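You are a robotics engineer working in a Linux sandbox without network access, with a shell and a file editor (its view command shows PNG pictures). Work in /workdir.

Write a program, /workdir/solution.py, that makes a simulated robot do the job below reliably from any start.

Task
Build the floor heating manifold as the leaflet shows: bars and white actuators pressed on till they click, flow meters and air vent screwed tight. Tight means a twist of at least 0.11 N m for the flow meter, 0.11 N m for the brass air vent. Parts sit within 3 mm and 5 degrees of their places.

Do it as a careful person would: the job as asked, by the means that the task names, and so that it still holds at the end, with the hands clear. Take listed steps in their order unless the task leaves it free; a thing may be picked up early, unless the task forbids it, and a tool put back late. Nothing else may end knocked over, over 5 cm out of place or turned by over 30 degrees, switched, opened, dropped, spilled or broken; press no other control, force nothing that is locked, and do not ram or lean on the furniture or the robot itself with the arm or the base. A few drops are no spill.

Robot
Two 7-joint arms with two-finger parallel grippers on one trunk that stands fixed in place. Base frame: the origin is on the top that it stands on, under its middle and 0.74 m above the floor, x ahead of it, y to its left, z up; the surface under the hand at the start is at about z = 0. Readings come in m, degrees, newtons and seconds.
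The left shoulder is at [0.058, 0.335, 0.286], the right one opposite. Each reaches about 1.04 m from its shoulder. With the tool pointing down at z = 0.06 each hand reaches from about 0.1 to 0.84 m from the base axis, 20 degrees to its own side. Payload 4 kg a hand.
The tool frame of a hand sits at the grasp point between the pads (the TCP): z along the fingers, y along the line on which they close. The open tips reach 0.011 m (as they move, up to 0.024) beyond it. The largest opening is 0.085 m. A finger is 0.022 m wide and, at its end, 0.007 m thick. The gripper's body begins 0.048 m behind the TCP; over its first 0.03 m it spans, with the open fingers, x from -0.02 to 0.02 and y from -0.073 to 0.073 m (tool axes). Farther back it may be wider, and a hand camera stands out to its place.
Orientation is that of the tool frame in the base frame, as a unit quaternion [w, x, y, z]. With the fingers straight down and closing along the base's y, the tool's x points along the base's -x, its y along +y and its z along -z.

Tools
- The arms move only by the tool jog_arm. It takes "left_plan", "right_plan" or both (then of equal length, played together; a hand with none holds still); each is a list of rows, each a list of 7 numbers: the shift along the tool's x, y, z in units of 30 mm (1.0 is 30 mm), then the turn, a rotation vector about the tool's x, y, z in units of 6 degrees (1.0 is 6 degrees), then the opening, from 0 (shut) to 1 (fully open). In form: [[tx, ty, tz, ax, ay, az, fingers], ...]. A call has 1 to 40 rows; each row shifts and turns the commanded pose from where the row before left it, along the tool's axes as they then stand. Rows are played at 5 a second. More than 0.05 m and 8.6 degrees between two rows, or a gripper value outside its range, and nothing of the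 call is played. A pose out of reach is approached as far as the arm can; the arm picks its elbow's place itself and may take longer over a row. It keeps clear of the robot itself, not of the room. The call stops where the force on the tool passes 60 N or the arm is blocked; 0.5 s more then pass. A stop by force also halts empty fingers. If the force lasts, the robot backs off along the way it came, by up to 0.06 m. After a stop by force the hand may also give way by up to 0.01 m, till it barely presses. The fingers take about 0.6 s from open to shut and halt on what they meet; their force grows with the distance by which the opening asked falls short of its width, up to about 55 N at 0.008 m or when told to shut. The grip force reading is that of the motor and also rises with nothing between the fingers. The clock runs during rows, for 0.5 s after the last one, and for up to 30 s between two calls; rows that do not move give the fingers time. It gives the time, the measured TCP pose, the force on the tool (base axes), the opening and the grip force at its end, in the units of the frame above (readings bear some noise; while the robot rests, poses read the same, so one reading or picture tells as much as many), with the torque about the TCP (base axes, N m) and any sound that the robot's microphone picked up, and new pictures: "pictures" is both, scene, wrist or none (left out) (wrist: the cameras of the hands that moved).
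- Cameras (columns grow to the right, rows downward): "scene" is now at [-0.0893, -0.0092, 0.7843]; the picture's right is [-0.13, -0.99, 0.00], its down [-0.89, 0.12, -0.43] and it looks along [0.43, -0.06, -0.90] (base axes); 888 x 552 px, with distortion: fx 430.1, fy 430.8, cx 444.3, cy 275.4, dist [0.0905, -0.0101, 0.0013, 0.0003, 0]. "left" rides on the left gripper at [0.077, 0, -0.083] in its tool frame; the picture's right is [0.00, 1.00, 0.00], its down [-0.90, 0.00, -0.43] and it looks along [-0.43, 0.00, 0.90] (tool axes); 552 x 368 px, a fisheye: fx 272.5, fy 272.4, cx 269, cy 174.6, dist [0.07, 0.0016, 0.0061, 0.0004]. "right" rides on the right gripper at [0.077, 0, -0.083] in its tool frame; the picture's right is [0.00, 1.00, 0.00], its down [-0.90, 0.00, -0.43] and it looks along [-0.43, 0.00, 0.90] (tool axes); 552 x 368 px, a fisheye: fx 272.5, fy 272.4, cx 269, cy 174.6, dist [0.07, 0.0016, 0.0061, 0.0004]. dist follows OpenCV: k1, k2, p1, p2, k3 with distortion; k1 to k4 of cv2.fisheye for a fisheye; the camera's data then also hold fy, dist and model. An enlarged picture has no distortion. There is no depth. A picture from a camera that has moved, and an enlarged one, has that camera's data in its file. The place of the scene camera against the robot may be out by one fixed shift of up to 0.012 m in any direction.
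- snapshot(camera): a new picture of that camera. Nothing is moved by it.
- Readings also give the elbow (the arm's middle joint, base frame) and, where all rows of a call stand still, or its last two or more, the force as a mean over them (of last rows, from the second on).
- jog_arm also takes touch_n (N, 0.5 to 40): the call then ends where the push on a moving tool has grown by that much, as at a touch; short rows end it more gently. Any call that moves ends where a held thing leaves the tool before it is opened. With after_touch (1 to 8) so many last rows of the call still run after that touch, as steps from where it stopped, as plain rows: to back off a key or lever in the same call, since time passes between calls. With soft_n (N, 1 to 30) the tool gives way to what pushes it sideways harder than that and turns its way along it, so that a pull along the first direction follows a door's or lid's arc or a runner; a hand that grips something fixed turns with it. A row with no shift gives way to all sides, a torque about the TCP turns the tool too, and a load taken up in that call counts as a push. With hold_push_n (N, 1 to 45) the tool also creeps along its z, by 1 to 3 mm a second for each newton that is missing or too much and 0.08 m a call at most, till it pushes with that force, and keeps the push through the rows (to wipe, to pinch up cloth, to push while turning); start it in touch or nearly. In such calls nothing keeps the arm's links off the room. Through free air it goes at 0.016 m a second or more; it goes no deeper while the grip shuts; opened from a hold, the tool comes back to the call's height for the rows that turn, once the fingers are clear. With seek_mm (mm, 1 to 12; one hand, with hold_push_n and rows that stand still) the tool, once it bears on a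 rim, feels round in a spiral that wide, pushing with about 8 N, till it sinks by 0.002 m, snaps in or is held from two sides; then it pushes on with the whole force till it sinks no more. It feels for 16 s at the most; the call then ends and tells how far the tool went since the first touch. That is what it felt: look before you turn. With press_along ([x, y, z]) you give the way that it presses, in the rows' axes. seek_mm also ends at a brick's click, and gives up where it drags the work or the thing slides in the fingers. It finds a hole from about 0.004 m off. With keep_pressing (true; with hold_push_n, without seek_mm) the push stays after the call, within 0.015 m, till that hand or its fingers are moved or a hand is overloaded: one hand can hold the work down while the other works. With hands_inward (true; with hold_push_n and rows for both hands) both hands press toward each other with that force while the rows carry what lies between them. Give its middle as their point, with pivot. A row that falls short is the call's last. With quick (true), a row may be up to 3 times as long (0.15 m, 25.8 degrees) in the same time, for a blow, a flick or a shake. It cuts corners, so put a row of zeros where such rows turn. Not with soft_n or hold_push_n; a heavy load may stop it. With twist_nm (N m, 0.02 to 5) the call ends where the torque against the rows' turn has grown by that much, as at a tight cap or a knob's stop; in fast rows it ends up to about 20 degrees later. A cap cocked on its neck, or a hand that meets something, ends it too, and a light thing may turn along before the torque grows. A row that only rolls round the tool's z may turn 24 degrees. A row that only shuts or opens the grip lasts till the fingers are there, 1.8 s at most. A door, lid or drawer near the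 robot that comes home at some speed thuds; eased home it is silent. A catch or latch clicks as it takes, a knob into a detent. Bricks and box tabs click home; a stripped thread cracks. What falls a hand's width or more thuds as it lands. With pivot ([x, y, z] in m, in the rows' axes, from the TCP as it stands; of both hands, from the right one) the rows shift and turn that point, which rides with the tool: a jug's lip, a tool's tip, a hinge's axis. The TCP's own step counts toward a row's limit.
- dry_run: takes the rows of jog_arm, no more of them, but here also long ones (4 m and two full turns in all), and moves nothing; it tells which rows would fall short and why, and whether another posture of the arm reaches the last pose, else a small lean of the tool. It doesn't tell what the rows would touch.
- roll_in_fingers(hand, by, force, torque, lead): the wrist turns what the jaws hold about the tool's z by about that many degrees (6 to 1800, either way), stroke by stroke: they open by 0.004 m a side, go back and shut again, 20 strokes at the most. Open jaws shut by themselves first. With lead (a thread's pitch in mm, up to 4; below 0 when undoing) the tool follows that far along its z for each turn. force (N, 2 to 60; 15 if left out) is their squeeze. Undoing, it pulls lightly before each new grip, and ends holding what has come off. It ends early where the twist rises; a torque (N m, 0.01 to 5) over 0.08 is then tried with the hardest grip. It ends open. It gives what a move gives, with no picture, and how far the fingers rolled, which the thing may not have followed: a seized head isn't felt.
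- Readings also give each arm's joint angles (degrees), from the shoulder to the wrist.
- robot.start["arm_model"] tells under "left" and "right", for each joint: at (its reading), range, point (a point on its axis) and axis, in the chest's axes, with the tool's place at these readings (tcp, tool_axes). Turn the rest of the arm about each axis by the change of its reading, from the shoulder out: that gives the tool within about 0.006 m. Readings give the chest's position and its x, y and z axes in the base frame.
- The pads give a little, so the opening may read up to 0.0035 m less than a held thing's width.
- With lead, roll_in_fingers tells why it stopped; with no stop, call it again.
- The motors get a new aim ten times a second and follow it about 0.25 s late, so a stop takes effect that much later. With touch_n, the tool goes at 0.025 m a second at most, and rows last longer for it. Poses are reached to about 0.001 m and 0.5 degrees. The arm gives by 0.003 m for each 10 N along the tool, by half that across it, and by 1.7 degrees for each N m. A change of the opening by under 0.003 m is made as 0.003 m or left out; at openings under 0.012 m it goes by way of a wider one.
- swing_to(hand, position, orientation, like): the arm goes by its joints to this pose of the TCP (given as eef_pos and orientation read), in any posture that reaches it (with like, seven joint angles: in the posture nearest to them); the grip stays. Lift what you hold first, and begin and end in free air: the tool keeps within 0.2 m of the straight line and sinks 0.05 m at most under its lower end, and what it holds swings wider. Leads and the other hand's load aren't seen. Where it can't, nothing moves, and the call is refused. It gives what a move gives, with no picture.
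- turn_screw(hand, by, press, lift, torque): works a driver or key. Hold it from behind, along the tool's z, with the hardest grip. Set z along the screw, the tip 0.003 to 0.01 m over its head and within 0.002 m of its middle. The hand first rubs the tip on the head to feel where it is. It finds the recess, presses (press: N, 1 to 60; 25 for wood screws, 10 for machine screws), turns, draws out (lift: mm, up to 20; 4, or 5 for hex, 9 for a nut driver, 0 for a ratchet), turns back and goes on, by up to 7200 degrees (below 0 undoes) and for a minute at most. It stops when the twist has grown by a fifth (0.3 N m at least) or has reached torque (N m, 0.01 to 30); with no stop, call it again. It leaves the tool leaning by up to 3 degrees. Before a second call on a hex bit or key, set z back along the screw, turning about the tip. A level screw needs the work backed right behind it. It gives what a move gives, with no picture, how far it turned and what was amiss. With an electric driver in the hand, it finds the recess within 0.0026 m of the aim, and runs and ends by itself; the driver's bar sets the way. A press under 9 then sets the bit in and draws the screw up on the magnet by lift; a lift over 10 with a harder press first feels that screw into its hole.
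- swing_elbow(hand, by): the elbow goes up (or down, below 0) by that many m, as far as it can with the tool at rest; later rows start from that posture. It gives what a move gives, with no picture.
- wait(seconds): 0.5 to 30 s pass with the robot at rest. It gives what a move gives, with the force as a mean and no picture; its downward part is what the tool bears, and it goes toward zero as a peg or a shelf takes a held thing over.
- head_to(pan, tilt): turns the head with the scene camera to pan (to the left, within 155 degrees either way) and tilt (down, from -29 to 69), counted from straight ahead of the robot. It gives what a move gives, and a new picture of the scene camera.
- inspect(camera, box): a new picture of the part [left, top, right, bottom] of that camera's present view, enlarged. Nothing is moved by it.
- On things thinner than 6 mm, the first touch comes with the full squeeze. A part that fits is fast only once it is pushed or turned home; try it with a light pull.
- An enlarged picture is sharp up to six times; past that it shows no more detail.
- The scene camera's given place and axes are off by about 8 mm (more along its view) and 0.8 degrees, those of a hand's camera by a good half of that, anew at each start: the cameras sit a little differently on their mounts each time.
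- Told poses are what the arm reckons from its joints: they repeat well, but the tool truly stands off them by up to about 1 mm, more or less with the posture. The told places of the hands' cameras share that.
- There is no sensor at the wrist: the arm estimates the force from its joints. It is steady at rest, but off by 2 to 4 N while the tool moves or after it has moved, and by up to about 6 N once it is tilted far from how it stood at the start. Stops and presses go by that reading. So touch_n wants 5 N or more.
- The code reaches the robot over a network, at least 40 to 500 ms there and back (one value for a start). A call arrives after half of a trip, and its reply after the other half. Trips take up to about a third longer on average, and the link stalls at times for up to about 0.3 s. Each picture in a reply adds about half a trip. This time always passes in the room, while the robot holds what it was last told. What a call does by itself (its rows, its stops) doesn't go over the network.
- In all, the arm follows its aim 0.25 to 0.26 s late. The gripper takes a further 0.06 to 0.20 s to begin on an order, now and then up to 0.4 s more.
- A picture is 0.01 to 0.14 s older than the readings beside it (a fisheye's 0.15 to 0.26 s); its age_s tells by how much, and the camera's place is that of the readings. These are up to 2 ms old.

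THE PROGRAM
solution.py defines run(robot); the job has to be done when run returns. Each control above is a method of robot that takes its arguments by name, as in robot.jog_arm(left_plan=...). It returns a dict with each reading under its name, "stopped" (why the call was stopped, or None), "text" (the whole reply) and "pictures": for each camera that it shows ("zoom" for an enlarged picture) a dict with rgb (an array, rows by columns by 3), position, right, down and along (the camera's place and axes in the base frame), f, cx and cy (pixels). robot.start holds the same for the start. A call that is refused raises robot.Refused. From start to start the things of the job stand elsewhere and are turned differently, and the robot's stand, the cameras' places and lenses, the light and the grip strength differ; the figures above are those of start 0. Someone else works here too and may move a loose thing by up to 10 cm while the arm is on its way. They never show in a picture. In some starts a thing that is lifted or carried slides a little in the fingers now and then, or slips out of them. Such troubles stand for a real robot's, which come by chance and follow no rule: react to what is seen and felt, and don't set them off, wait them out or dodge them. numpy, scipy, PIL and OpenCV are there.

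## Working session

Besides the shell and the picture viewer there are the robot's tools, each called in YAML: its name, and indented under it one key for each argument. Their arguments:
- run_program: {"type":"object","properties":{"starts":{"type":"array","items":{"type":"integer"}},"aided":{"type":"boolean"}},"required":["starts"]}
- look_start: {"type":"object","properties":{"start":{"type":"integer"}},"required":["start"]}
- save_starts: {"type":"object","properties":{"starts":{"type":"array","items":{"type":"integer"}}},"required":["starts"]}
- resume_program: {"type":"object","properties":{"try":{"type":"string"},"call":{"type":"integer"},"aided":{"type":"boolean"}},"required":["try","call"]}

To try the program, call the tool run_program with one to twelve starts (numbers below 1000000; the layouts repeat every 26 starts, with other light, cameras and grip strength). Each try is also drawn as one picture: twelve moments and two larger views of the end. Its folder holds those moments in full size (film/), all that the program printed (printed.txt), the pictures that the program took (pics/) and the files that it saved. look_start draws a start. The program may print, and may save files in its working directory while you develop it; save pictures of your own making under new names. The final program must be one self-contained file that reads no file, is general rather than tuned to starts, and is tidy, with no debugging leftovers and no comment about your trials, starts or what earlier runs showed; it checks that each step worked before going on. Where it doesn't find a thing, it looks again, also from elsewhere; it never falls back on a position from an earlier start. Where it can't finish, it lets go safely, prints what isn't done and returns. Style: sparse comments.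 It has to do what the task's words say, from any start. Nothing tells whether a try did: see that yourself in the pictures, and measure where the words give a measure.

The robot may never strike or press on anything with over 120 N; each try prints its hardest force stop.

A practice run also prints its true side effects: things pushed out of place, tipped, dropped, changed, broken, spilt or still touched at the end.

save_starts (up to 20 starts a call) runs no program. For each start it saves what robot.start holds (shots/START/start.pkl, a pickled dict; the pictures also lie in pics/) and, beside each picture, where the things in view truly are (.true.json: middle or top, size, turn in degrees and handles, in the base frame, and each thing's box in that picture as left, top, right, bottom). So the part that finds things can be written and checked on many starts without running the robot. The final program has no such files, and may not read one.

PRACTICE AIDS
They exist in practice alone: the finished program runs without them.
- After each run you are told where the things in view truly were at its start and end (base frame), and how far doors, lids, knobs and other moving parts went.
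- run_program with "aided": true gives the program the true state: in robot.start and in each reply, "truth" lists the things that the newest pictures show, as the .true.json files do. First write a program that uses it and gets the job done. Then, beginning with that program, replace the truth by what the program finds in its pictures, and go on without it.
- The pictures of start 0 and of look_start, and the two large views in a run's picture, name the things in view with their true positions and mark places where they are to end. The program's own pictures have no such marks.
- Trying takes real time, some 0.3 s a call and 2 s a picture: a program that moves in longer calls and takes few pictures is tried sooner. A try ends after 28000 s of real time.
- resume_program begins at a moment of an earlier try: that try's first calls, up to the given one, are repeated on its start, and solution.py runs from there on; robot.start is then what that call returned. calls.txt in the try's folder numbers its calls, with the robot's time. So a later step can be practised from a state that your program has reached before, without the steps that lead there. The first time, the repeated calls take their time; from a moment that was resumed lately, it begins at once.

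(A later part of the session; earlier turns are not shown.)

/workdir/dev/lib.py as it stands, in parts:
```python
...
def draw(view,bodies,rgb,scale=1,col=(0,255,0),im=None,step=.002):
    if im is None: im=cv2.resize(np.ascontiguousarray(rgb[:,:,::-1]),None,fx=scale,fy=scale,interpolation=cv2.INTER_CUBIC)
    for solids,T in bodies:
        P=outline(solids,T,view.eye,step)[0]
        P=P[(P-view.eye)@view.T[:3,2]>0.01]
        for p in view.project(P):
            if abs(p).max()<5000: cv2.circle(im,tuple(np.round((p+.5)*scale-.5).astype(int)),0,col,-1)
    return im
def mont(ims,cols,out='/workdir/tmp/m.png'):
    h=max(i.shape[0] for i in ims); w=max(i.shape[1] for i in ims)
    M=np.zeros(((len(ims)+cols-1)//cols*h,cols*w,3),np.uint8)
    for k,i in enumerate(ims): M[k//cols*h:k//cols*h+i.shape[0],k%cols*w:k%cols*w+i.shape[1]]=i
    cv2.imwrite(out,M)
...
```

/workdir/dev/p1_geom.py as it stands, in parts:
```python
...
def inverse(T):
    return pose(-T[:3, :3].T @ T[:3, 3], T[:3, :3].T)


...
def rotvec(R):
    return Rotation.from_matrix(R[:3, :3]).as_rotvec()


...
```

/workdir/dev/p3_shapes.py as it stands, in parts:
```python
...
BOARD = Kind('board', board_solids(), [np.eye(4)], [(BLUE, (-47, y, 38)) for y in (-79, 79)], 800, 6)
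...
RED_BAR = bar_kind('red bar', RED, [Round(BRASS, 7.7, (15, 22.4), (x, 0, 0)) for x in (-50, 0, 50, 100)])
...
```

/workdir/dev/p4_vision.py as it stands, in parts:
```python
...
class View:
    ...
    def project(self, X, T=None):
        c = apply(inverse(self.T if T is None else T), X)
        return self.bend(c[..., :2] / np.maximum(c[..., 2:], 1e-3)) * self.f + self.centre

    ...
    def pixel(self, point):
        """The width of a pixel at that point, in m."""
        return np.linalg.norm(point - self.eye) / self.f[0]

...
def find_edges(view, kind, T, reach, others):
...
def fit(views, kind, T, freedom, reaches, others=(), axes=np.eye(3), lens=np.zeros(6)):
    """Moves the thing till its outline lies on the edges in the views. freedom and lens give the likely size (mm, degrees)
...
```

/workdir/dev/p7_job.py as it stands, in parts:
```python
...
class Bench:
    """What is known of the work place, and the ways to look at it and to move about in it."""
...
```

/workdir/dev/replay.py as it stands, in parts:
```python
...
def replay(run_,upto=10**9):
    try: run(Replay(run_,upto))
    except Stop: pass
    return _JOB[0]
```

View /workdir/tmp/m.png

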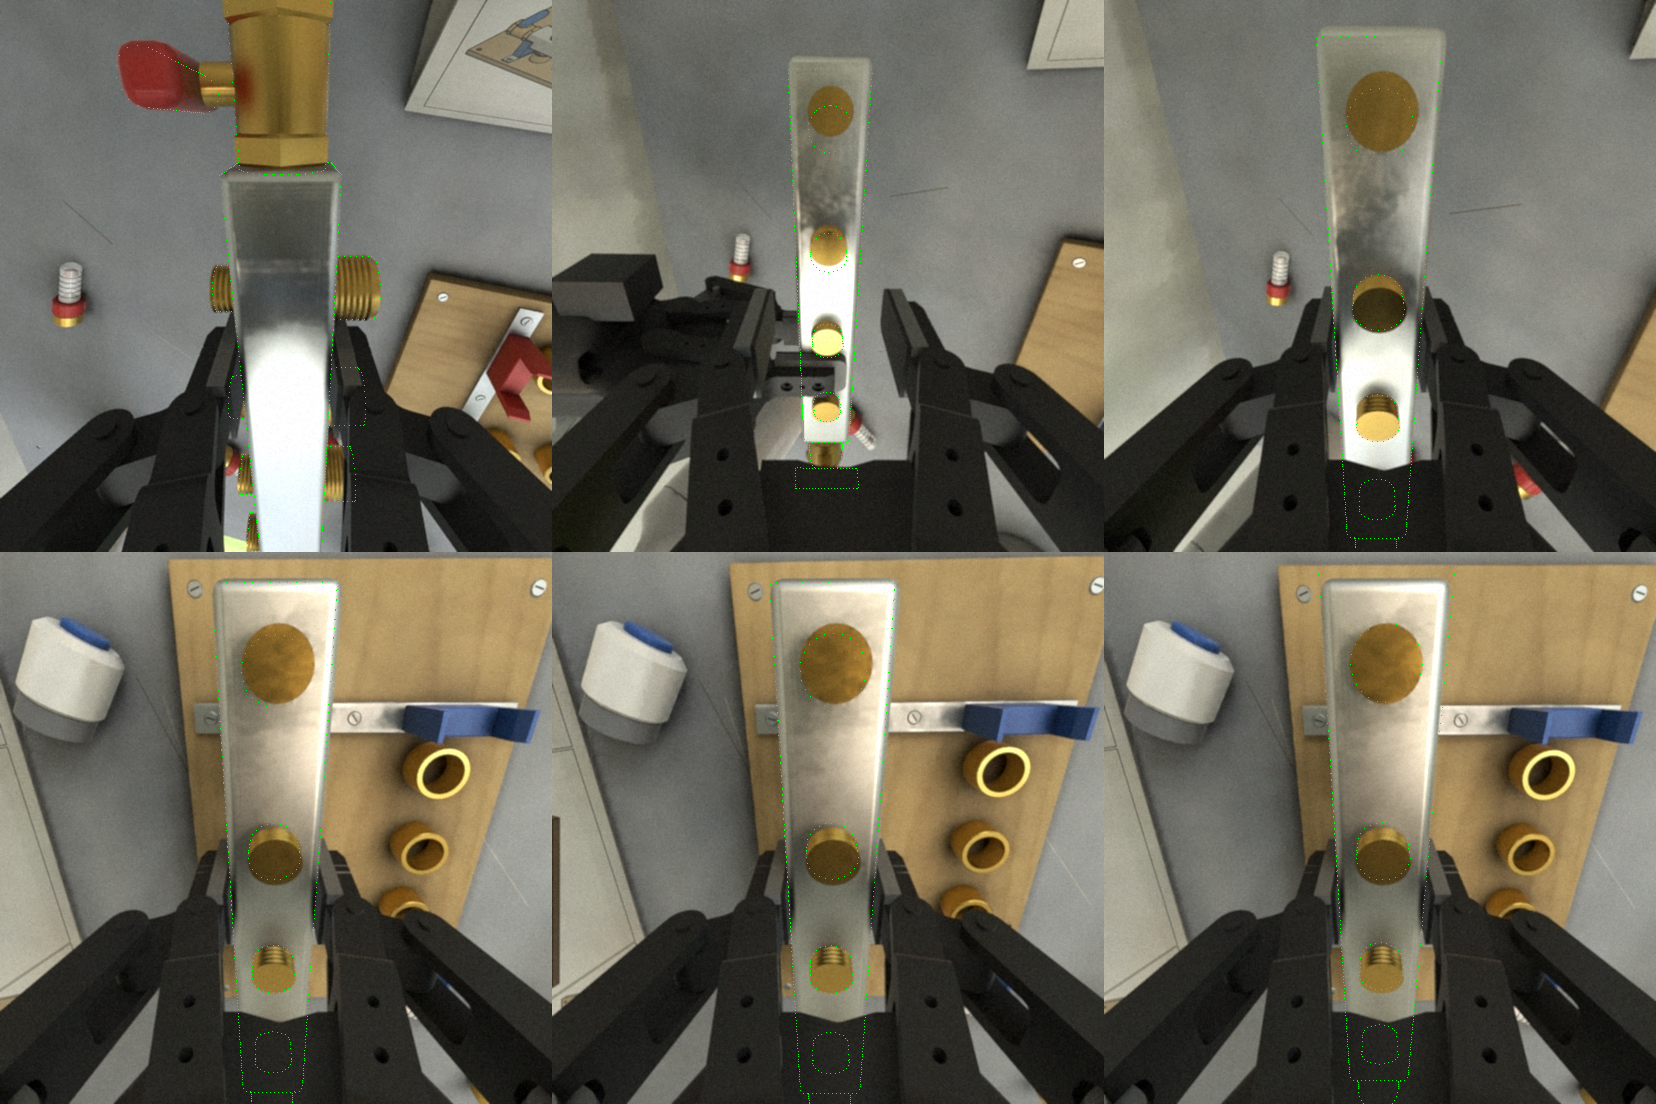

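```bash
cd /workdir && cut -c1-230 runs/010_start0/printed.txt | grep -v truth | head -12; python3 - <<'E' 2>&1 | tail -32
exec(open('/workdir/dev/replay.py').read())
import io,contextlib
CAL=[];HELD=[]
f0=Bench.view
def v0(s,h=None,*a):
    v=f0(s,h,*a)
    if h:
        E=inverse(h.T@h.mount)@v.told;v.settle=(np.linalg.norm(E[:3,3])*1000,np.degrees(np.linalg.norm(rotvec(E))));v.side=h.side;v.tool=h.T;v.mount=h.mount;CAL.append(v)
    return v
Bench.view=v0
with contextlib.redirect_stdout(io.StringIO()): j=replay('014',74)
np.set_printoptions(precision=2)
print([(v.n,round(v.settle[0],1),round(v.settle[1],2)) for v in CAL])
for v in CAL[:8]:
    T=fit([v],BOARD,j.board,[5,5,5,2,2,2],[2.5,1.5,1,.7]);P,uv,n=find_edges(v,BOARD,j.board,.0015,());r=((v.project(P)-uv)*n).sum(1)
    P,uv,n=find_edges(v,BOARD,T,.0015,());r2=((v.project(P)-uv)*n).sum(1)
    print(v.side,(T[:3,3])*1000,np.degrees(rotvec(T)),'res px',np.median(abs(r)).round(2),np.median(abs(r2)).round(2),len(r),'mm/px',round(v.pixel(T[:3,3])*1000,2))
def show(v,kind,T,reach,box,sc=3):
    im=draw(v,[(kind.solids,T)],v.picture,sc,step=.001)
    P,uv,n=find_edges(v,kind,T,reach,())
    for p in uv: cv2.circle(im,tuple(np.round((p+.5)*sc-.5).astype(int)),2,(0,0,255),-1)
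    return im[box[1]*sc:box[3]*sc,box[0]*sc:box[2]*sc]
h=j.hands[1];v=CAL[-1]
mont([show(v,RED_BAR,h.T@h.held,.0012,(190,10,360,480),2),show(CAL[5],BOARD,j.board,.0015,(0,50,552,520),2)],2)
im=cv2.imread('tmp/m.png');cv2.imwrite('tmp/m.png',np.hstack([im[:,:345],im[:,1104:]]))
pickle.dump((CAL,j.board,h.held),open('tmp/cal014.pkl','wb'))
E
```

```text
1 140.8 right push [342.  -60.1  59.5] err [0.5 0.  0.4] [-0.3  0.2  0.2] [ 44  33   0 116   0  31  46] F [-2.2, 1.5, 11.9] M [-0.52, 0.18, 0.32] w 0.0301 54.8 
3 143.5 right push [342.2 -60.3  59. ] err [0.3 0.2 0.9] [-0.6  0.2  0.2] [ 44  33   0 116   0  30  46] F [-3.1, -3.0, 24.7] M [-0.4, 0.54, 0.52] w 0.0301 54.2 
5 146.2 right push [342.  -60.5  57.8] err [0.1 0.  2.1] [-0.5  0.2  0.2] [ 44  33   0 116   0  30  46] F [-6.5, -8.1, 41.5] M [-0.2, 0.48, 0.59] w 0.0301 54.9  heard: snap
7 149.0 right push [342.  -60.4  57.8] err [0.2 0.  2.1] [-0.5  0.2  0.2] [ 44  33   0 116   0  30  46] F [-6.7, -7.9, 41.5] M [-0.23, 0.48, 0.32] w 0.0301 55.3 
time_s: 149.0
left_eef_pos: [0.3301, 0.3004, 0.2798]
left_orientation: [-0.001, 1.0, -0.003, -0.002]
left_wrist_force: [0.1, -2.0, 0.0]
left_mean force: [0.05, -2.07, 0.05]
left_ft_torque: [0.25, -0.01, -0.07]
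left_grip_width: 0.0504
left_gripper_force: 0.1
[(11, np.float64(2.0), np.float64(0.05)), (14, np.float64(1.3), np.float64(0.37)), (19, np.float64(0.2), np.float64(0.08)), (21, np.float64(1.7), np.float64(0.05)), (24, np.float64(2.7), np.float64(0.19)), (26, np.float64(1.5), np.float64(0.12)), (29, np.float64(0.6), np.float64(0.1)), (31, np.float64(1.7), np.float64(0.15)), (36, np.float64(1.9), np.float64(0.21)), (40, np.float64(1.8), np.float64(0.09)), (42, np.float64(1.8), np.float64(0.16)), (47, np.float64(1.7), np.float64(0.14)), (51, np.float64(0.7), np.float64(0.04)), (55, np.float64(2.2), np.float64(0.07)), (56, np.float64(0.9), np.float64(0.05)), (64, np.float64(2.2), np.float64(0.12)), (68, np.float64(1.8), np.float64(0.12)), (70, np.float64(1.6), np.float64(0.14)), (72, np.float64(1.6), np.float64(0.09)), (74, np.float64(1.6), np.float64(0.13))]
left [294.85 -74.78   0.16] [-0.12 -0.12 -0.7 ] res px 0.93 0.46 850 mm/px 0.82
left [294.78 -74.78  -0.11] [ 0.06  0.05 -0.48] res px 1.42 0.38 949 mm/px 0.55
left [294.59 -74.81   0.36] [-0.1   0.23 -0.67] res px 1.43 0.35 867 mm/px 0.55
left [294.74 -74.7   -0.51] [-0.32 -0.32 -0.63] res px 0.91 0.42 874 mm/px 0.83
right [295.75 -73.8    0.36] [ 0.23  0.85 -0.34] res px 0.51 0.3 1042 mm/px 0.84
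right [295.74 -74.11  -0.54] [-0.42  0.16 -0.76] res px 0.7 0.34 975 mm/px 0.55
right [296.26 -73.94  -0.87] [-0.01 -0.66 -0.32] res px 0.54 0.36 947 mm/px 0.55
right [295.67 -75.66  -0.52] [ 0.15  0.14 -0.17] res px 0.77 0.32 801 mm/px 0.83
```

View /workdir/tmp/m.png

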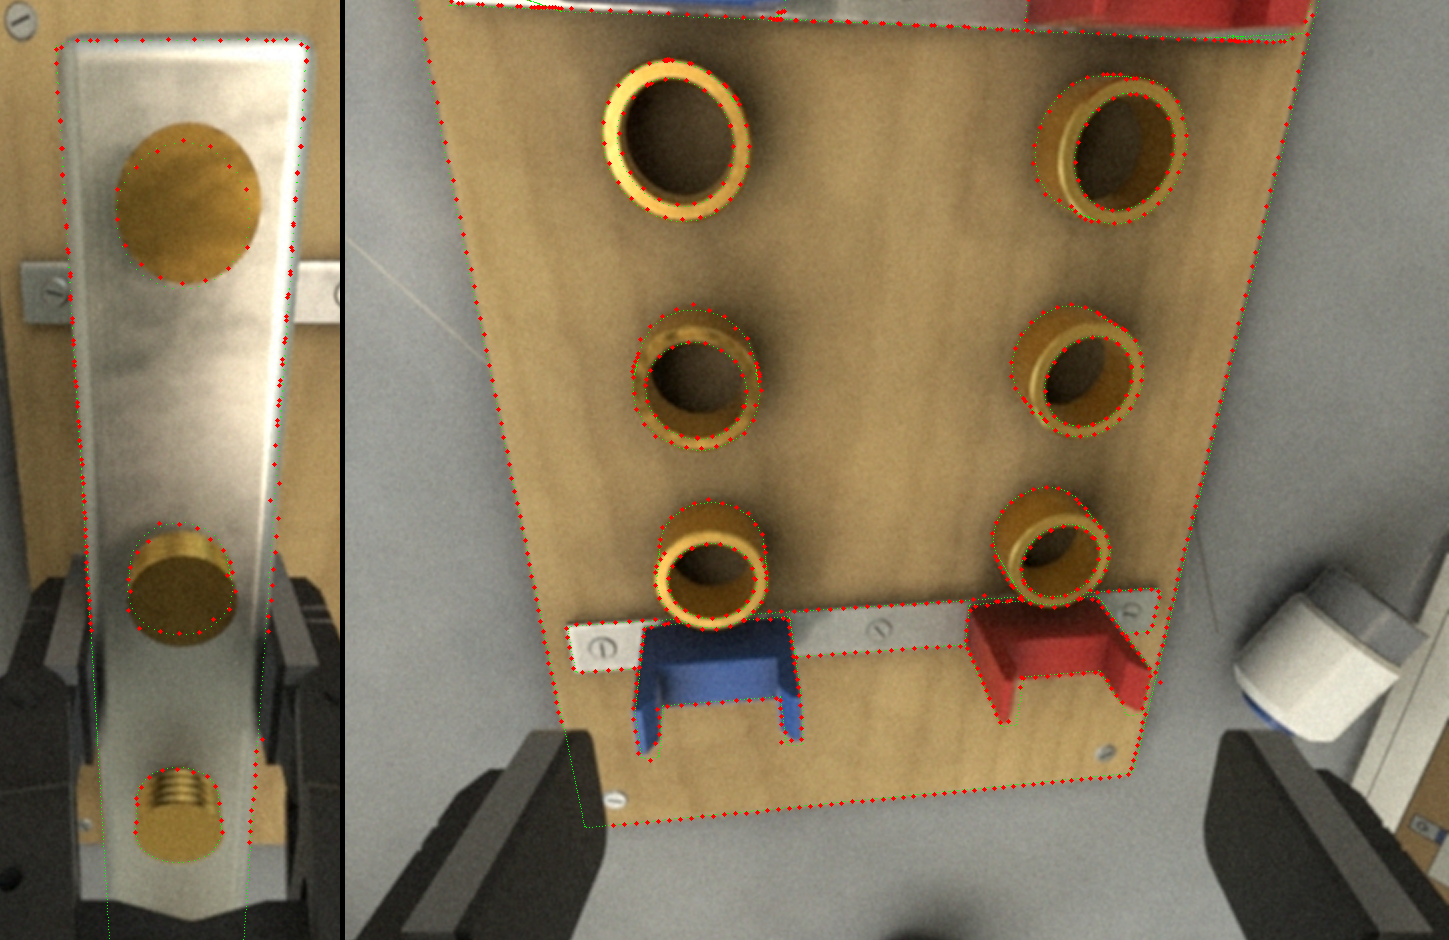

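```bash
cd /workdir; ls; ls dev; wc -l dev/p*.py dev/hook.py
```

```text
__pycache__
dev
pics
runs
shots
solution.py
start0
tmp
base0.py
build.sh
dims.py
dims2.py
dims3.py
dims4.py
exp1.py
exp2.py
exp3.py
exp4.py
explore.py
fake.py
hook.py
kin_check.py
lib.py
mklay.py
old_shapes.py
p1_geom.py
p2_arm.py
p3_shapes.py
p4_vision.py
p5_plan.py
p6_robot.py
p7_job.py
replay.py
t1.py
t2.py
t3.py
t4.py
tri.py
verbose
   65 dev/p1_geom.py
   94 dev/p2_arm.py
  220 dev/p3_shapes.py
  282 dev/p4_vision.py
  243 dev/p5_plan.py
  139 dev/p6_robot.py
  497 dev/p7_job.py
   70 dev/hook.py
 1610 total
```

```bash
cd /workdir; cat dev/p1_geom.py dev/p2_arm.py dev/p3_shapes.py
```

```text
import copy
import functools
import itertools

import cv2
import numpy as np
from scipy.spatial.transform import Rotation

MM = 0.001
EX, EY, EZ = np.eye(3)


def unit(v):
    v = np.asarray(v, float)
    return v / np.maximum(np.linalg.norm(v, axis=-1, keepdims=True), 1e-12)


def rotation(vector):
    return cv2.Rodrigues(np.asarray(vector, float))[0]


def turn(axis, degrees):
    return rotation(unit(axis) * np.radians(degrees))


def pose(p=(0, 0, 0), R=None):
    T = np.eye(4)
    T[:3, 3] = p
    if R is not None:
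        T[:3, :3] = R
    return T


def turned(axis, degrees):
    return pose(R=turn(axis, degrees))


def inverse(T):
    return pose(-T[:3, :3].T @ T[:3, 3], T[:3, :3].T)


def apply(T, X):
    return np.asarray(X, float) @ T[:3, :3].T + T[:3, 3]


def twist(v):
    return pose(v[:3], rotation(v[3:6]))


def rotvec(R):
    return Rotation.from_matrix(R[:3, :3]).as_rotvec()


def angle(a, b):
    return float(np.degrees(np.arccos(np.clip(unit(a) @ unit(b), -1, 1))))


def frame(z, y):
    z = unit(z)
    x = unit(np.cross(y, z))
    return np.column_stack([x, np.cross(z, x), z])


def gap(A, B):
    return np.linalg.norm(A[:3, 3] - B[:3, 3]), np.degrees(np.linalg.norm(rotvec(A[:3, :3].T @ B[:3, :3])))


# ---------------------------------------------------------------- kinematics

def about(axis, radians):
    K = np.cross(np.eye(3), axis)
    s, c = np.sin(radians)[:, None, None], np.cos(radians)[:, None, None]
    return np.eye(3) + s * K + (1 - c) * (K @ K)


def zyz(R, branch):
    b = branch * np.arccos(np.clip(R[:, 2, 2], -1, 1))
    a = np.arctan2(branch * R[:, 1, 2], branch * R[:, 0, 2])
    rest = (about(EZ, a) @ about(EY, b)).transpose(0, 2, 1) @ R
    return np.column_stack([a, b, np.arctan2(rest[:, 1, 0], rest[:, 0, 0])])


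class Arm:
    """Forward and inverse kinematics of one arm; joint angles in degrees, any number of postures at once."""

    def __init__(self, model, chest):
        self.lo, self.hi = np.array(model['range'], float).T
        self.points, self.axes = apply(chest, model['point']), unit(model['axis']) @ chest[:3, :3].T
        axes = np.array(model['tool_axes'], float)
        self.tool = chest @ pose(model['tcp'], frame(axes[2], axes[1]))
        points, axes, tool = self.chain(-np.array([model['at']], float))
        self.points, self.axes, self.tool = points[0], axes[0], tool[0]
        self.signs = np.sign(self.axes[:, 1] + self.axes[:, 2])
        self.shoulder = np.array([*self.points[0, :2], self.points[1, 2]])
        heights = [*self.points[[1, 3, 5], 2], self.tool[2, 3]]
        self.upper, self.fore, self.hand = np.diff(heights)

    def chain(self, Q):
        Q = np.radians(Q)
        R, t = np.tile(np.eye(3), (len(Q), 1, 1)), np.zeros((len(Q), 3))
        points, axes = [], []
        for i in range(7):
            points.append(R @ self.points[i] + t)
            axes.append(R @ self.axes[i])
            R = R @ about(self.axes[i], Q[:, i])
            t = points[-1] - R @ self.points[i]
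        T = np.tile(np.eye(4), (len(Q), 1, 1))
        T[:, :3, :3], T[:, :3, 3] = R, t
        return np.stack(points, 1), np.stack(axes, 1), T @ self.tool

    def fk(self, q):
        return self.chain(np.array([q], float))[2][0]

    def track(self, Q, goals, rounds=5):
        """Least joint motion from Q to the goal poses, and whether each got there."""
        goals = np.broadcast_to(goals, (len(Q), 4, 4))
        for _ in range(rounds + 1):
            points, axes, T = self.chain(Q)
            spin = Rotation.from_matrix(goals[:, :3, :3] @ T[:, :3, :3].transpose(0, 2, 1)).as_rotvec()
            error = np.hstack([goals[:, :3, 3] - T[:, :3, 3], 0.3 * spin])
            J = np.concatenate([np.cross(axes, T[:, None, :3, 3] - points), 0.3 * axes], 2)
            step = J @ np.linalg.solve(J.transpose(0, 2, 1) @ J + 1e-5 * np.eye(6), error[..., None])
            Q = Q + np.clip(np.degrees(step[..., 0]), -15, 15)
        return Q, np.linalg.norm(error, axis=1) < 3e-4

    def room(self, Q):
        return np.minimum(Q - self.lo, self.hi - Q).min(-1)

    def postures(self, goals, swivels=(0, 12, -12, 25, -25, 42, -42, 60, -60)):
        """Postures that reach the goal poses: the index of the goal, the joint angles and a measure of strain."""
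        goals = np.array(goals).reshape(-1, 4, 4)
        index, swivel, shoulder, wrist = (a.ravel() for a in np.meshgrid(
            np.arange(len(goals)), np.radians(swivels), (1, -1), (1, -1), indexing='ij'))
        reach = goals[index, :3, 3] - self.hand * goals[index, :3, 2] - self.shoulder
        d, u = np.linalg.norm(reach, axis=1), unit(reach)
        side = unit(np.cross(EZ, u))
        up = np.cos(swivel)[:, None] * np.cross(u, side) + np.sin(swivel)[:, None] * side
        lift = np.arccos(np.clip((self.upper ** 2 + d * d - self.fore ** 2) / (2 * self.upper * d), -1, 1))
        bend = np.arccos(np.clip((d * d - self.upper ** 2 - self.fore ** 2) / (2 * self.upper * self.fore), -1, 1))
        z, y = np.cos(lift)[:, None] * u + np.sin(lift)[:, None] * up, np.cross(up, u)
        upper = np.stack([np.cross(y, z), y, z], 2)
        hand = (upper @ about(EY, bend)).transpose(0, 2, 1) @ goals[index, :3, :3] @ self.tool[:3, :3].T
        Q = np.degrees(np.column_stack([zyz(upper, shoulder), bend, zyz(hand, wrist)])) * self.signs
        keep = (bend > 0.2) & (self.room(Q) > -4) & (np.abs(Q[:, [0, 2]]) < 150).all(1)
        if not keep.any():
            return index[keep], Q[keep], swivel[keep]
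        index, swivel = index[keep], swivel[keep]
        Q, reached = self.track(Q[keep], goals[index])
        strain = (np.degrees(swivel) / 45) ** 2 + (Q[:, 2] / 90) ** 2 + (Q[:, 4] / 130) ** 2 + 0.5 * (Q[:, 5] < 0)
        strain += (np.maximum(0, 1 - np.minimum(Q - self.lo, self.hi - Q) / 20) ** 2).sum(1)
        strain += np.maximum(0, 1 - np.abs(Q[:, 5]) / 20)
        keep = reached & (self.room(Q) > 2.5)
        return index[keep], Q[keep], strain[keep]

    def joints(self, Q):
        """The foot, shoulder, elbow, wrist and flange of each posture, and the tool's pose."""
        points, _, T = self.chain(Q)
        foot = np.broadcast_to(self.shoulder * [1, 1, 0], (len(Q), 3))
        return np.stack([foot, points[:, 1], points[:, 3], points[:, 5], T[:, :3, 3] - 0.19 * T[:, :3, 2]], 1), T


# ---------------------------------------------------------------- shapes (sizes in mm)

RED, BLUE, BRASS, WOOD, WHITE, DARK, NONE, STEEL, GREY, GLASS, HOLE, ROBOT = range(12)
AXES = {'x': frame(EX, EY), 'y': frame(EY, EZ), 'z': np.eye(3)}


class Box:
    def __init__(self, colour, x, y, z, within=np.eye(4)):
        lo, hi = np.sort(np.array([x, y, z], float) * MM).T
        self.colour, self.T, self.half = colour, within @ pose((lo + hi) / 2), (hi - lo) / 2
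        self.size = np.linalg.norm(self.half)

    def hit(self, o, d):
        d = np.where(np.abs(d) < 1e-12, 1e-12, d)
        a, b = (-self.half - o) / d, (self.half - o) / d
        near, far = np.minimum(a, b).max(1), np.maximum(a, b).min(1)
        return np.where((near < far) & (near > 0), near, np.inf)

    def distance(self, X):
        out = np.abs(X) - self.half
        return np.linalg.norm(np.maximum(out, 0), axis=1) + np.minimum(out.max(1), 0)

    def skin(self, step):
        grid = np.meshgrid(*(np.linspace(-1, 1, int(np.ceil(2 * h / step)) + 1) for h in self.half))
        P = np.stack(grid, -1).reshape(-1, 3)
        return P[np.abs(P).max(1) == 1] * self.half

    def edges(self, eye, step):
        points, tangents = [], []
        for k in range(3):
            n = int(round(2 * self.half[k] / step + 0.2))
            for a, b in itertools.product((-1, 1), repeat=2):
                P = np.empty((n, 3))
                P[:, k], P[:, k - 1], P[:, k - 2] = (2 * np.arange(n) + 1) / max(n, 1) - 1, a, b
                points.append(P * self.half)
                tangents.append(np.tile(np.eye(3)[k], (n, 1)))
        return np.vstack(points), np.vstack(tangents)


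class Round:
    """A cylinder, or a cone if it is given two radii."""

    def __init__(self, colour, radius, span, at=(0, 0, 0), axis='z', within=np.eye(4)):
        self.colour = colour
        self.T = within @ pose(np.array(at) * MM, AXES[axis]) @ pose(EZ * np.mean(span) * MM)
        self.ends = np.broadcast_to(radius, 2) * MM
        self.radius, self.half = self.ends.mean(), (span[1] - span[0]) * MM / 2
        self.slope = (self.ends[1] - self.radius) / self.half
        self.size = np.hypot(self.ends.max(), self.half)

    def hit(self, o, d):
        k = self.slope
        r = self.radius + k * o[2]
        a = d[:, 0] ** 2 + d[:, 1] ** 2 - (k * d[:, 2]) ** 2
        b = o[0] * d[:, 0] + o[1] * d[:, 1] - k * r * d[:, 2]
        disc = b * b - a * (o[0] ** 2 + o[1] ** 2 - r * r)
        t = (-b - np.sqrt(np.maximum(disc, 0))) / np.where(np.abs(a) < 1e-12, 1e-12, a)
        best = np.where((disc > 0) & (t > 0) & (np.abs(o[2] + t * d[:, 2]) <= self.half), t, np.inf)
        for z, r in zip((-self.half, self.half), self.ends):
            t = (z - o[2]) / np.where(np.abs(d[:, 2]) < 1e-12, 1e-12, d[:, 2])
            inside = (o[0] + t * d[:, 0]) ** 2 + (o[1] + t * d[:, 1]) ** 2 < r * r
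            best = np.where(inside & (t > 0), np.minimum(t, best), best)
        return best

    def distance(self, X):
        side, end = np.hypot(X[:, 0], X[:, 1]) - self.ends.max(), np.abs(X[:, 2]) - self.half
        return np.hypot(np.maximum(side, 0), np.maximum(end, 0)) + np.minimum(np.maximum(side, end), 0)

    def ring(self, z, step):
        r = self.radius + self.slope * z
        a = np.linspace(0, 2 * np.pi, max(8, int(2 * np.pi * r / step)), endpoint=False)
        return np.column_stack([r * np.cos(a), r * np.sin(a), np.full(len(a), z)])

    def skin(self, step):
        return np.vstack([self.ring(z, step) for z in np.linspace(-self.half, self.half, int(2 * self.half / step) + 2)])

    def edges(self, eye, step):
        points = [self.ring(z, step) for z in (-self.half, self.half)]
        tangents = [unit(np.cross(EZ, P)) for P in points]
        c = (self.radius + self.slope * eye[2]) / max(np.hypot(eye[0], eye[1]), 1e-9)
        n = max(1, int(round(2 * self.half / step)))
        z = ((2 * np.arange(n)[:, None] + 1) / n - 1) * self.half
        for a in np.arctan2(eye[1], eye[0]) + np.array([-1, 1]) * np.arccos(np.clip(c, -1, 1)):
            out = np.array([np.cos(a), np.sin(a), 0])
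            points.append(self.radius * out + z * (self.slope * out + EZ))
            tangents.append(np.tile(unit(self.slope * out + EZ), (n, 1)))
        return np.vstack(points), np.vstack(tangents)


def skin(solids, step):
    return np.vstack([apply(solid.T, solid.skin(step)) for solid in solids])


def moved(solids, T):
    copies = [copy.copy(solid) for solid in solids]
    for solid in copies:
        solid.T = T @ solid.T
    return copies


def cast(bodies, eye, rays):
    """Distance and colour of what each ray meets first; bodies are pairs of solids and a pose."""
    depth, colour = np.full(len(rays), np.inf), np.full(len(rays), NONE)
    for solids, T in bodies:
        for solid in solids:
            S = T @ solid.T
            to = S[:3, 3] - eye
            near = np.flatnonzero(to @ to - np.maximum(rays @ to, 0) ** 2 < solid.size ** 2)
            if len(near):
                t = solid.hit(-to @ S[:3, :3], rays[near] @ S[:3, :3])
                first = t < depth[near]
                depth[near[first]], colour[near[first]] = t[first], solid.colour
    return depth, colour


def outline(solids, T, eye, step, others=()):
    """Visible points where the colour changes: their places, the directions across, and the colours on both sides."""
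    points, tangents = [], []
    for solid in solids:
        S = T @ solid.T
        P, D = solid.edges(apply(inverse(S), eye), step)
        points.append(apply(S, P))
        tangents.append(D @ S[:3, :3].T)
    P = np.vstack(points)
    across = unit(np.cross(P - eye, np.vstack(tangents)))
    rays = unit(P + np.array([0, 0.25, -0.25])[:, None, None] * MM * across - eye).reshape(-1, 3)
    depth, colour = (a.reshape(3, -1) for a in cast([(solids, T)], eye, rays))
    reach = np.linalg.norm(P - eye, axis=1)
    keep = (depth[0] > reach - 1.2 * MM) & (colour[1] != colour[2]) & (P[:, 2] > 1.5 * MM)
    if others:
        rays = unit(P + np.array([1.5, -1.5])[:, None, None] * MM * across - eye).reshape(-1, 3)
        keep &= cast(others, eye, rays)[0].reshape(2, -1).min(0) > reach
    return P[keep], across[keep], colour[1:, keep]


class Kind:
    """A sort of thing: its solids, the ways it can rest on a flat top, and where its telling colours sit."""

    def __init__(self, name, solids, rests, spots, area, step, widths=(0, 0), spins=False):
        self.name, self.solids, self.area, self.spins = name, solids, area, spins
        self.step, self.width, self.top_width = np.array([step, *widths]) * MM
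        self.skin = skin(solids, max(self.step, 6 * MM))
        self.middle = (self.skin.min(0) + self.skin.max(0)) / 2
        self.size = np.linalg.norm(self.skin - self.middle, axis=1).max()
        self.spots = [(colour, np.array(at) * MM) for colour, at in spots]
        self.rests = [pose(-EZ * apply(T, skin(solids, 4 * MM))[:, 2].min()) @ T for T in rests]


def board_solids():
    solids = [Box(WOOD, (-95, 95), (-150, 150), (0, 12))]
    for y in (-79, 79):
        solids.append(Box(STEEL, (-88, 88), (y - 7, y + 7), (12, 15)))
    for x, colour in ((47, RED), (-47, BLUE)):
        for y in (-50, 0, 50):
            solids += [Round(BRASS, 14, (12, 30), (x, y, 0)), Round(HOLE, 11.25, (30, 30.05), (x, y, 0))]
        for y in ((-86.3, -71.7), (71.7, 86.3)):
            solids += [Box(colour, (x - 20.3, x + 20.3), y, (15, 33)), Box(colour, (x - 20.3, x - 16), y, (33, 54)),
                       Box(colour, (x + 16, x + 20.3), y, (33, 54))]
    return solids


def bar_kind(name, colour, tops):
    span = (-89, 119)
    solids = [Box(STEEL, span, (-15, 15), (-12, 12)), Box(STEEL, span, (-12, 12), (-15, 15)), *tops,
              *(Round(STEEL, 3, span, (0, y, z), 'x') for y in (-12, 12) for z in (-12, 12)),
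              *(Round(BRASS, 10.5, (-29, -15), (x, 0, 0)) for x in (-50, 0, 50)),
              Round(BRASS, 12, (-129, -89), axis='x'), Round(colour, 5.3, (-20, 20), (-109, 0, 26), 'y')]
    rests = [turned(EX, 80), turned(EX, -80), np.eye(4)]
    return Kind(name, solids, rests, [(colour, (-109, 0, 26))], 350, 5, (30, 30))


def small_kind(name, solids, tilt, spot, area, widths):
    return Kind(name, solids, [turned(EY, tilt), np.eye(4)], [spot], area, 2.5, widths, spins=True)


LEAN = turned(EY, 28)
BOARD = Kind('board', board_solids(), [np.eye(4)], [(BLUE, (-47, y, 38)) for y in (-79, 79)], 800, 6)
LEAFLET = Kind('leaflet', [Box(WHITE, (0, 2), (-210, 210), (0, 297), LEAN), Box(WOOD, (-0.2, 0), (-197, -57), (15, 110), LEAN)],
               [np.eye(4)], [(WOOD, apply(LEAN, [0, -127, 62]))], 7000, 10)
RED_BAR = bar_kind('red bar', RED, [Round(BRASS, 7.7, (15, 22.4), (x, 0, 0)) for x in (-50, 0, 50, 100)])
BLUE_BAR = bar_kind('blue bar', BLUE, [Round(GREY, 12, (15, 23), (x, 0, 0)) for x in (-50, 0, 50)])
METER = small_kind('flow meter', [Round(BRASS, 12, (0, 10)), Round(RED, 12.5, (10, 24)), Round(GLASS, 8, (24, 58))],
                   97.5, (RED, (0, 0, 17)), 350, (25, 16))
VENT = small_kind('air vent', [Round(BRASS, 11.25, (0, 10)), Round(BRASS, (11.25, 14.4), (10, 12)), Round(BRASS, 14.4, (12, 41)),
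                               Round(BRASS, 15.3, (41, 46)), Round(DARK, 5, (46, 55))], 88, (BRASS, (0, 0, 25)), 1100, (28.8, 30.8))
ACTUATOR = small_kind('actuator', [Round(DARK, 18, (0, 12.5)), Round(WHITE, (18, 20), (12.5, 14.5)), Round(WHITE, 20, (14.5, 44)),
                                   Round(WHITE, (20, 16), (44, 48)), Round(BLUE, 10, (48, 52))], 90, (WHITE, (0, 0, 30)), 1200, (40, 40))
PARTS = (RED_BAR, BLUE_BAR, METER, VENT, ACTUATOR)


def tips(width):
    """How far the finger tips reach beyond the TCP at this opening."""
    return np.sqrt(0.05715 ** 2 - (width / 2 - 0.0049) ** 2) - 0.03205


@functools.lru_cache(None)
def hand_solids(width_mm):
    w, tip = width_mm / 2, tips(width_mm * MM) / MM
    solids = [Box(ROBOT, (-20, 20), (-30, 30), (-70, -48)), Box(ROBOT, (-21, 21), (-70, 70), (-98, -70)),
              Round(ROBOT, 38, (-190, -98)), Box(ROBOT, (62, 101), (-15, 15), (-116, -79)),
              Box(ROBOT, (35, 83), (-47, 47), (-163, -137)), Box(ROBOT, (-56, -30), (-22, 22), (-121, -79))]
    for s in (-1, 1):
        solids += [Box(ROBOT, (-11, 11), (s * w, s * (w + 7)), (tip - 38, tip)),
                   Box(ROBOT, (-8, 8), (s * (w + 7), s * (w + 14)), (tip - 40, tip - 5)),
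                   Box(ROBOT, (-19, 19), (s * w, s * (w + 14)), (-52, tip - 39)),
                   Box(ROBOT, (-14, 14), (s * (w + 14), s * (w + 36)), (tip - 60, tip - 41)),
                   Box(ROBOT, (-14, 14), (s * min(w + 25, 50), s * max(w + 36, 68)), (-72, tip - 58))]
    return solids


def limb(a, b, radius):
    return Round(ROBOT, radius, (-0.7 * radius, np.linalg.norm(b - a) / MM + 0.7 * radius), within=pose(a, frame(b - a, [0.3, 1, 0.1])))


def mast_solids(pan):
    spin = turned(EZ, pan)
    return [Round(ROBOT, 48, (0, 90)), Box(ROBOT, (-100, 80), (-32, 32), (85, 115), spin),
            limb(*apply(spin, [[0, 0, 0.11], [-0.11, 0, 0.55]]), 26)]
```

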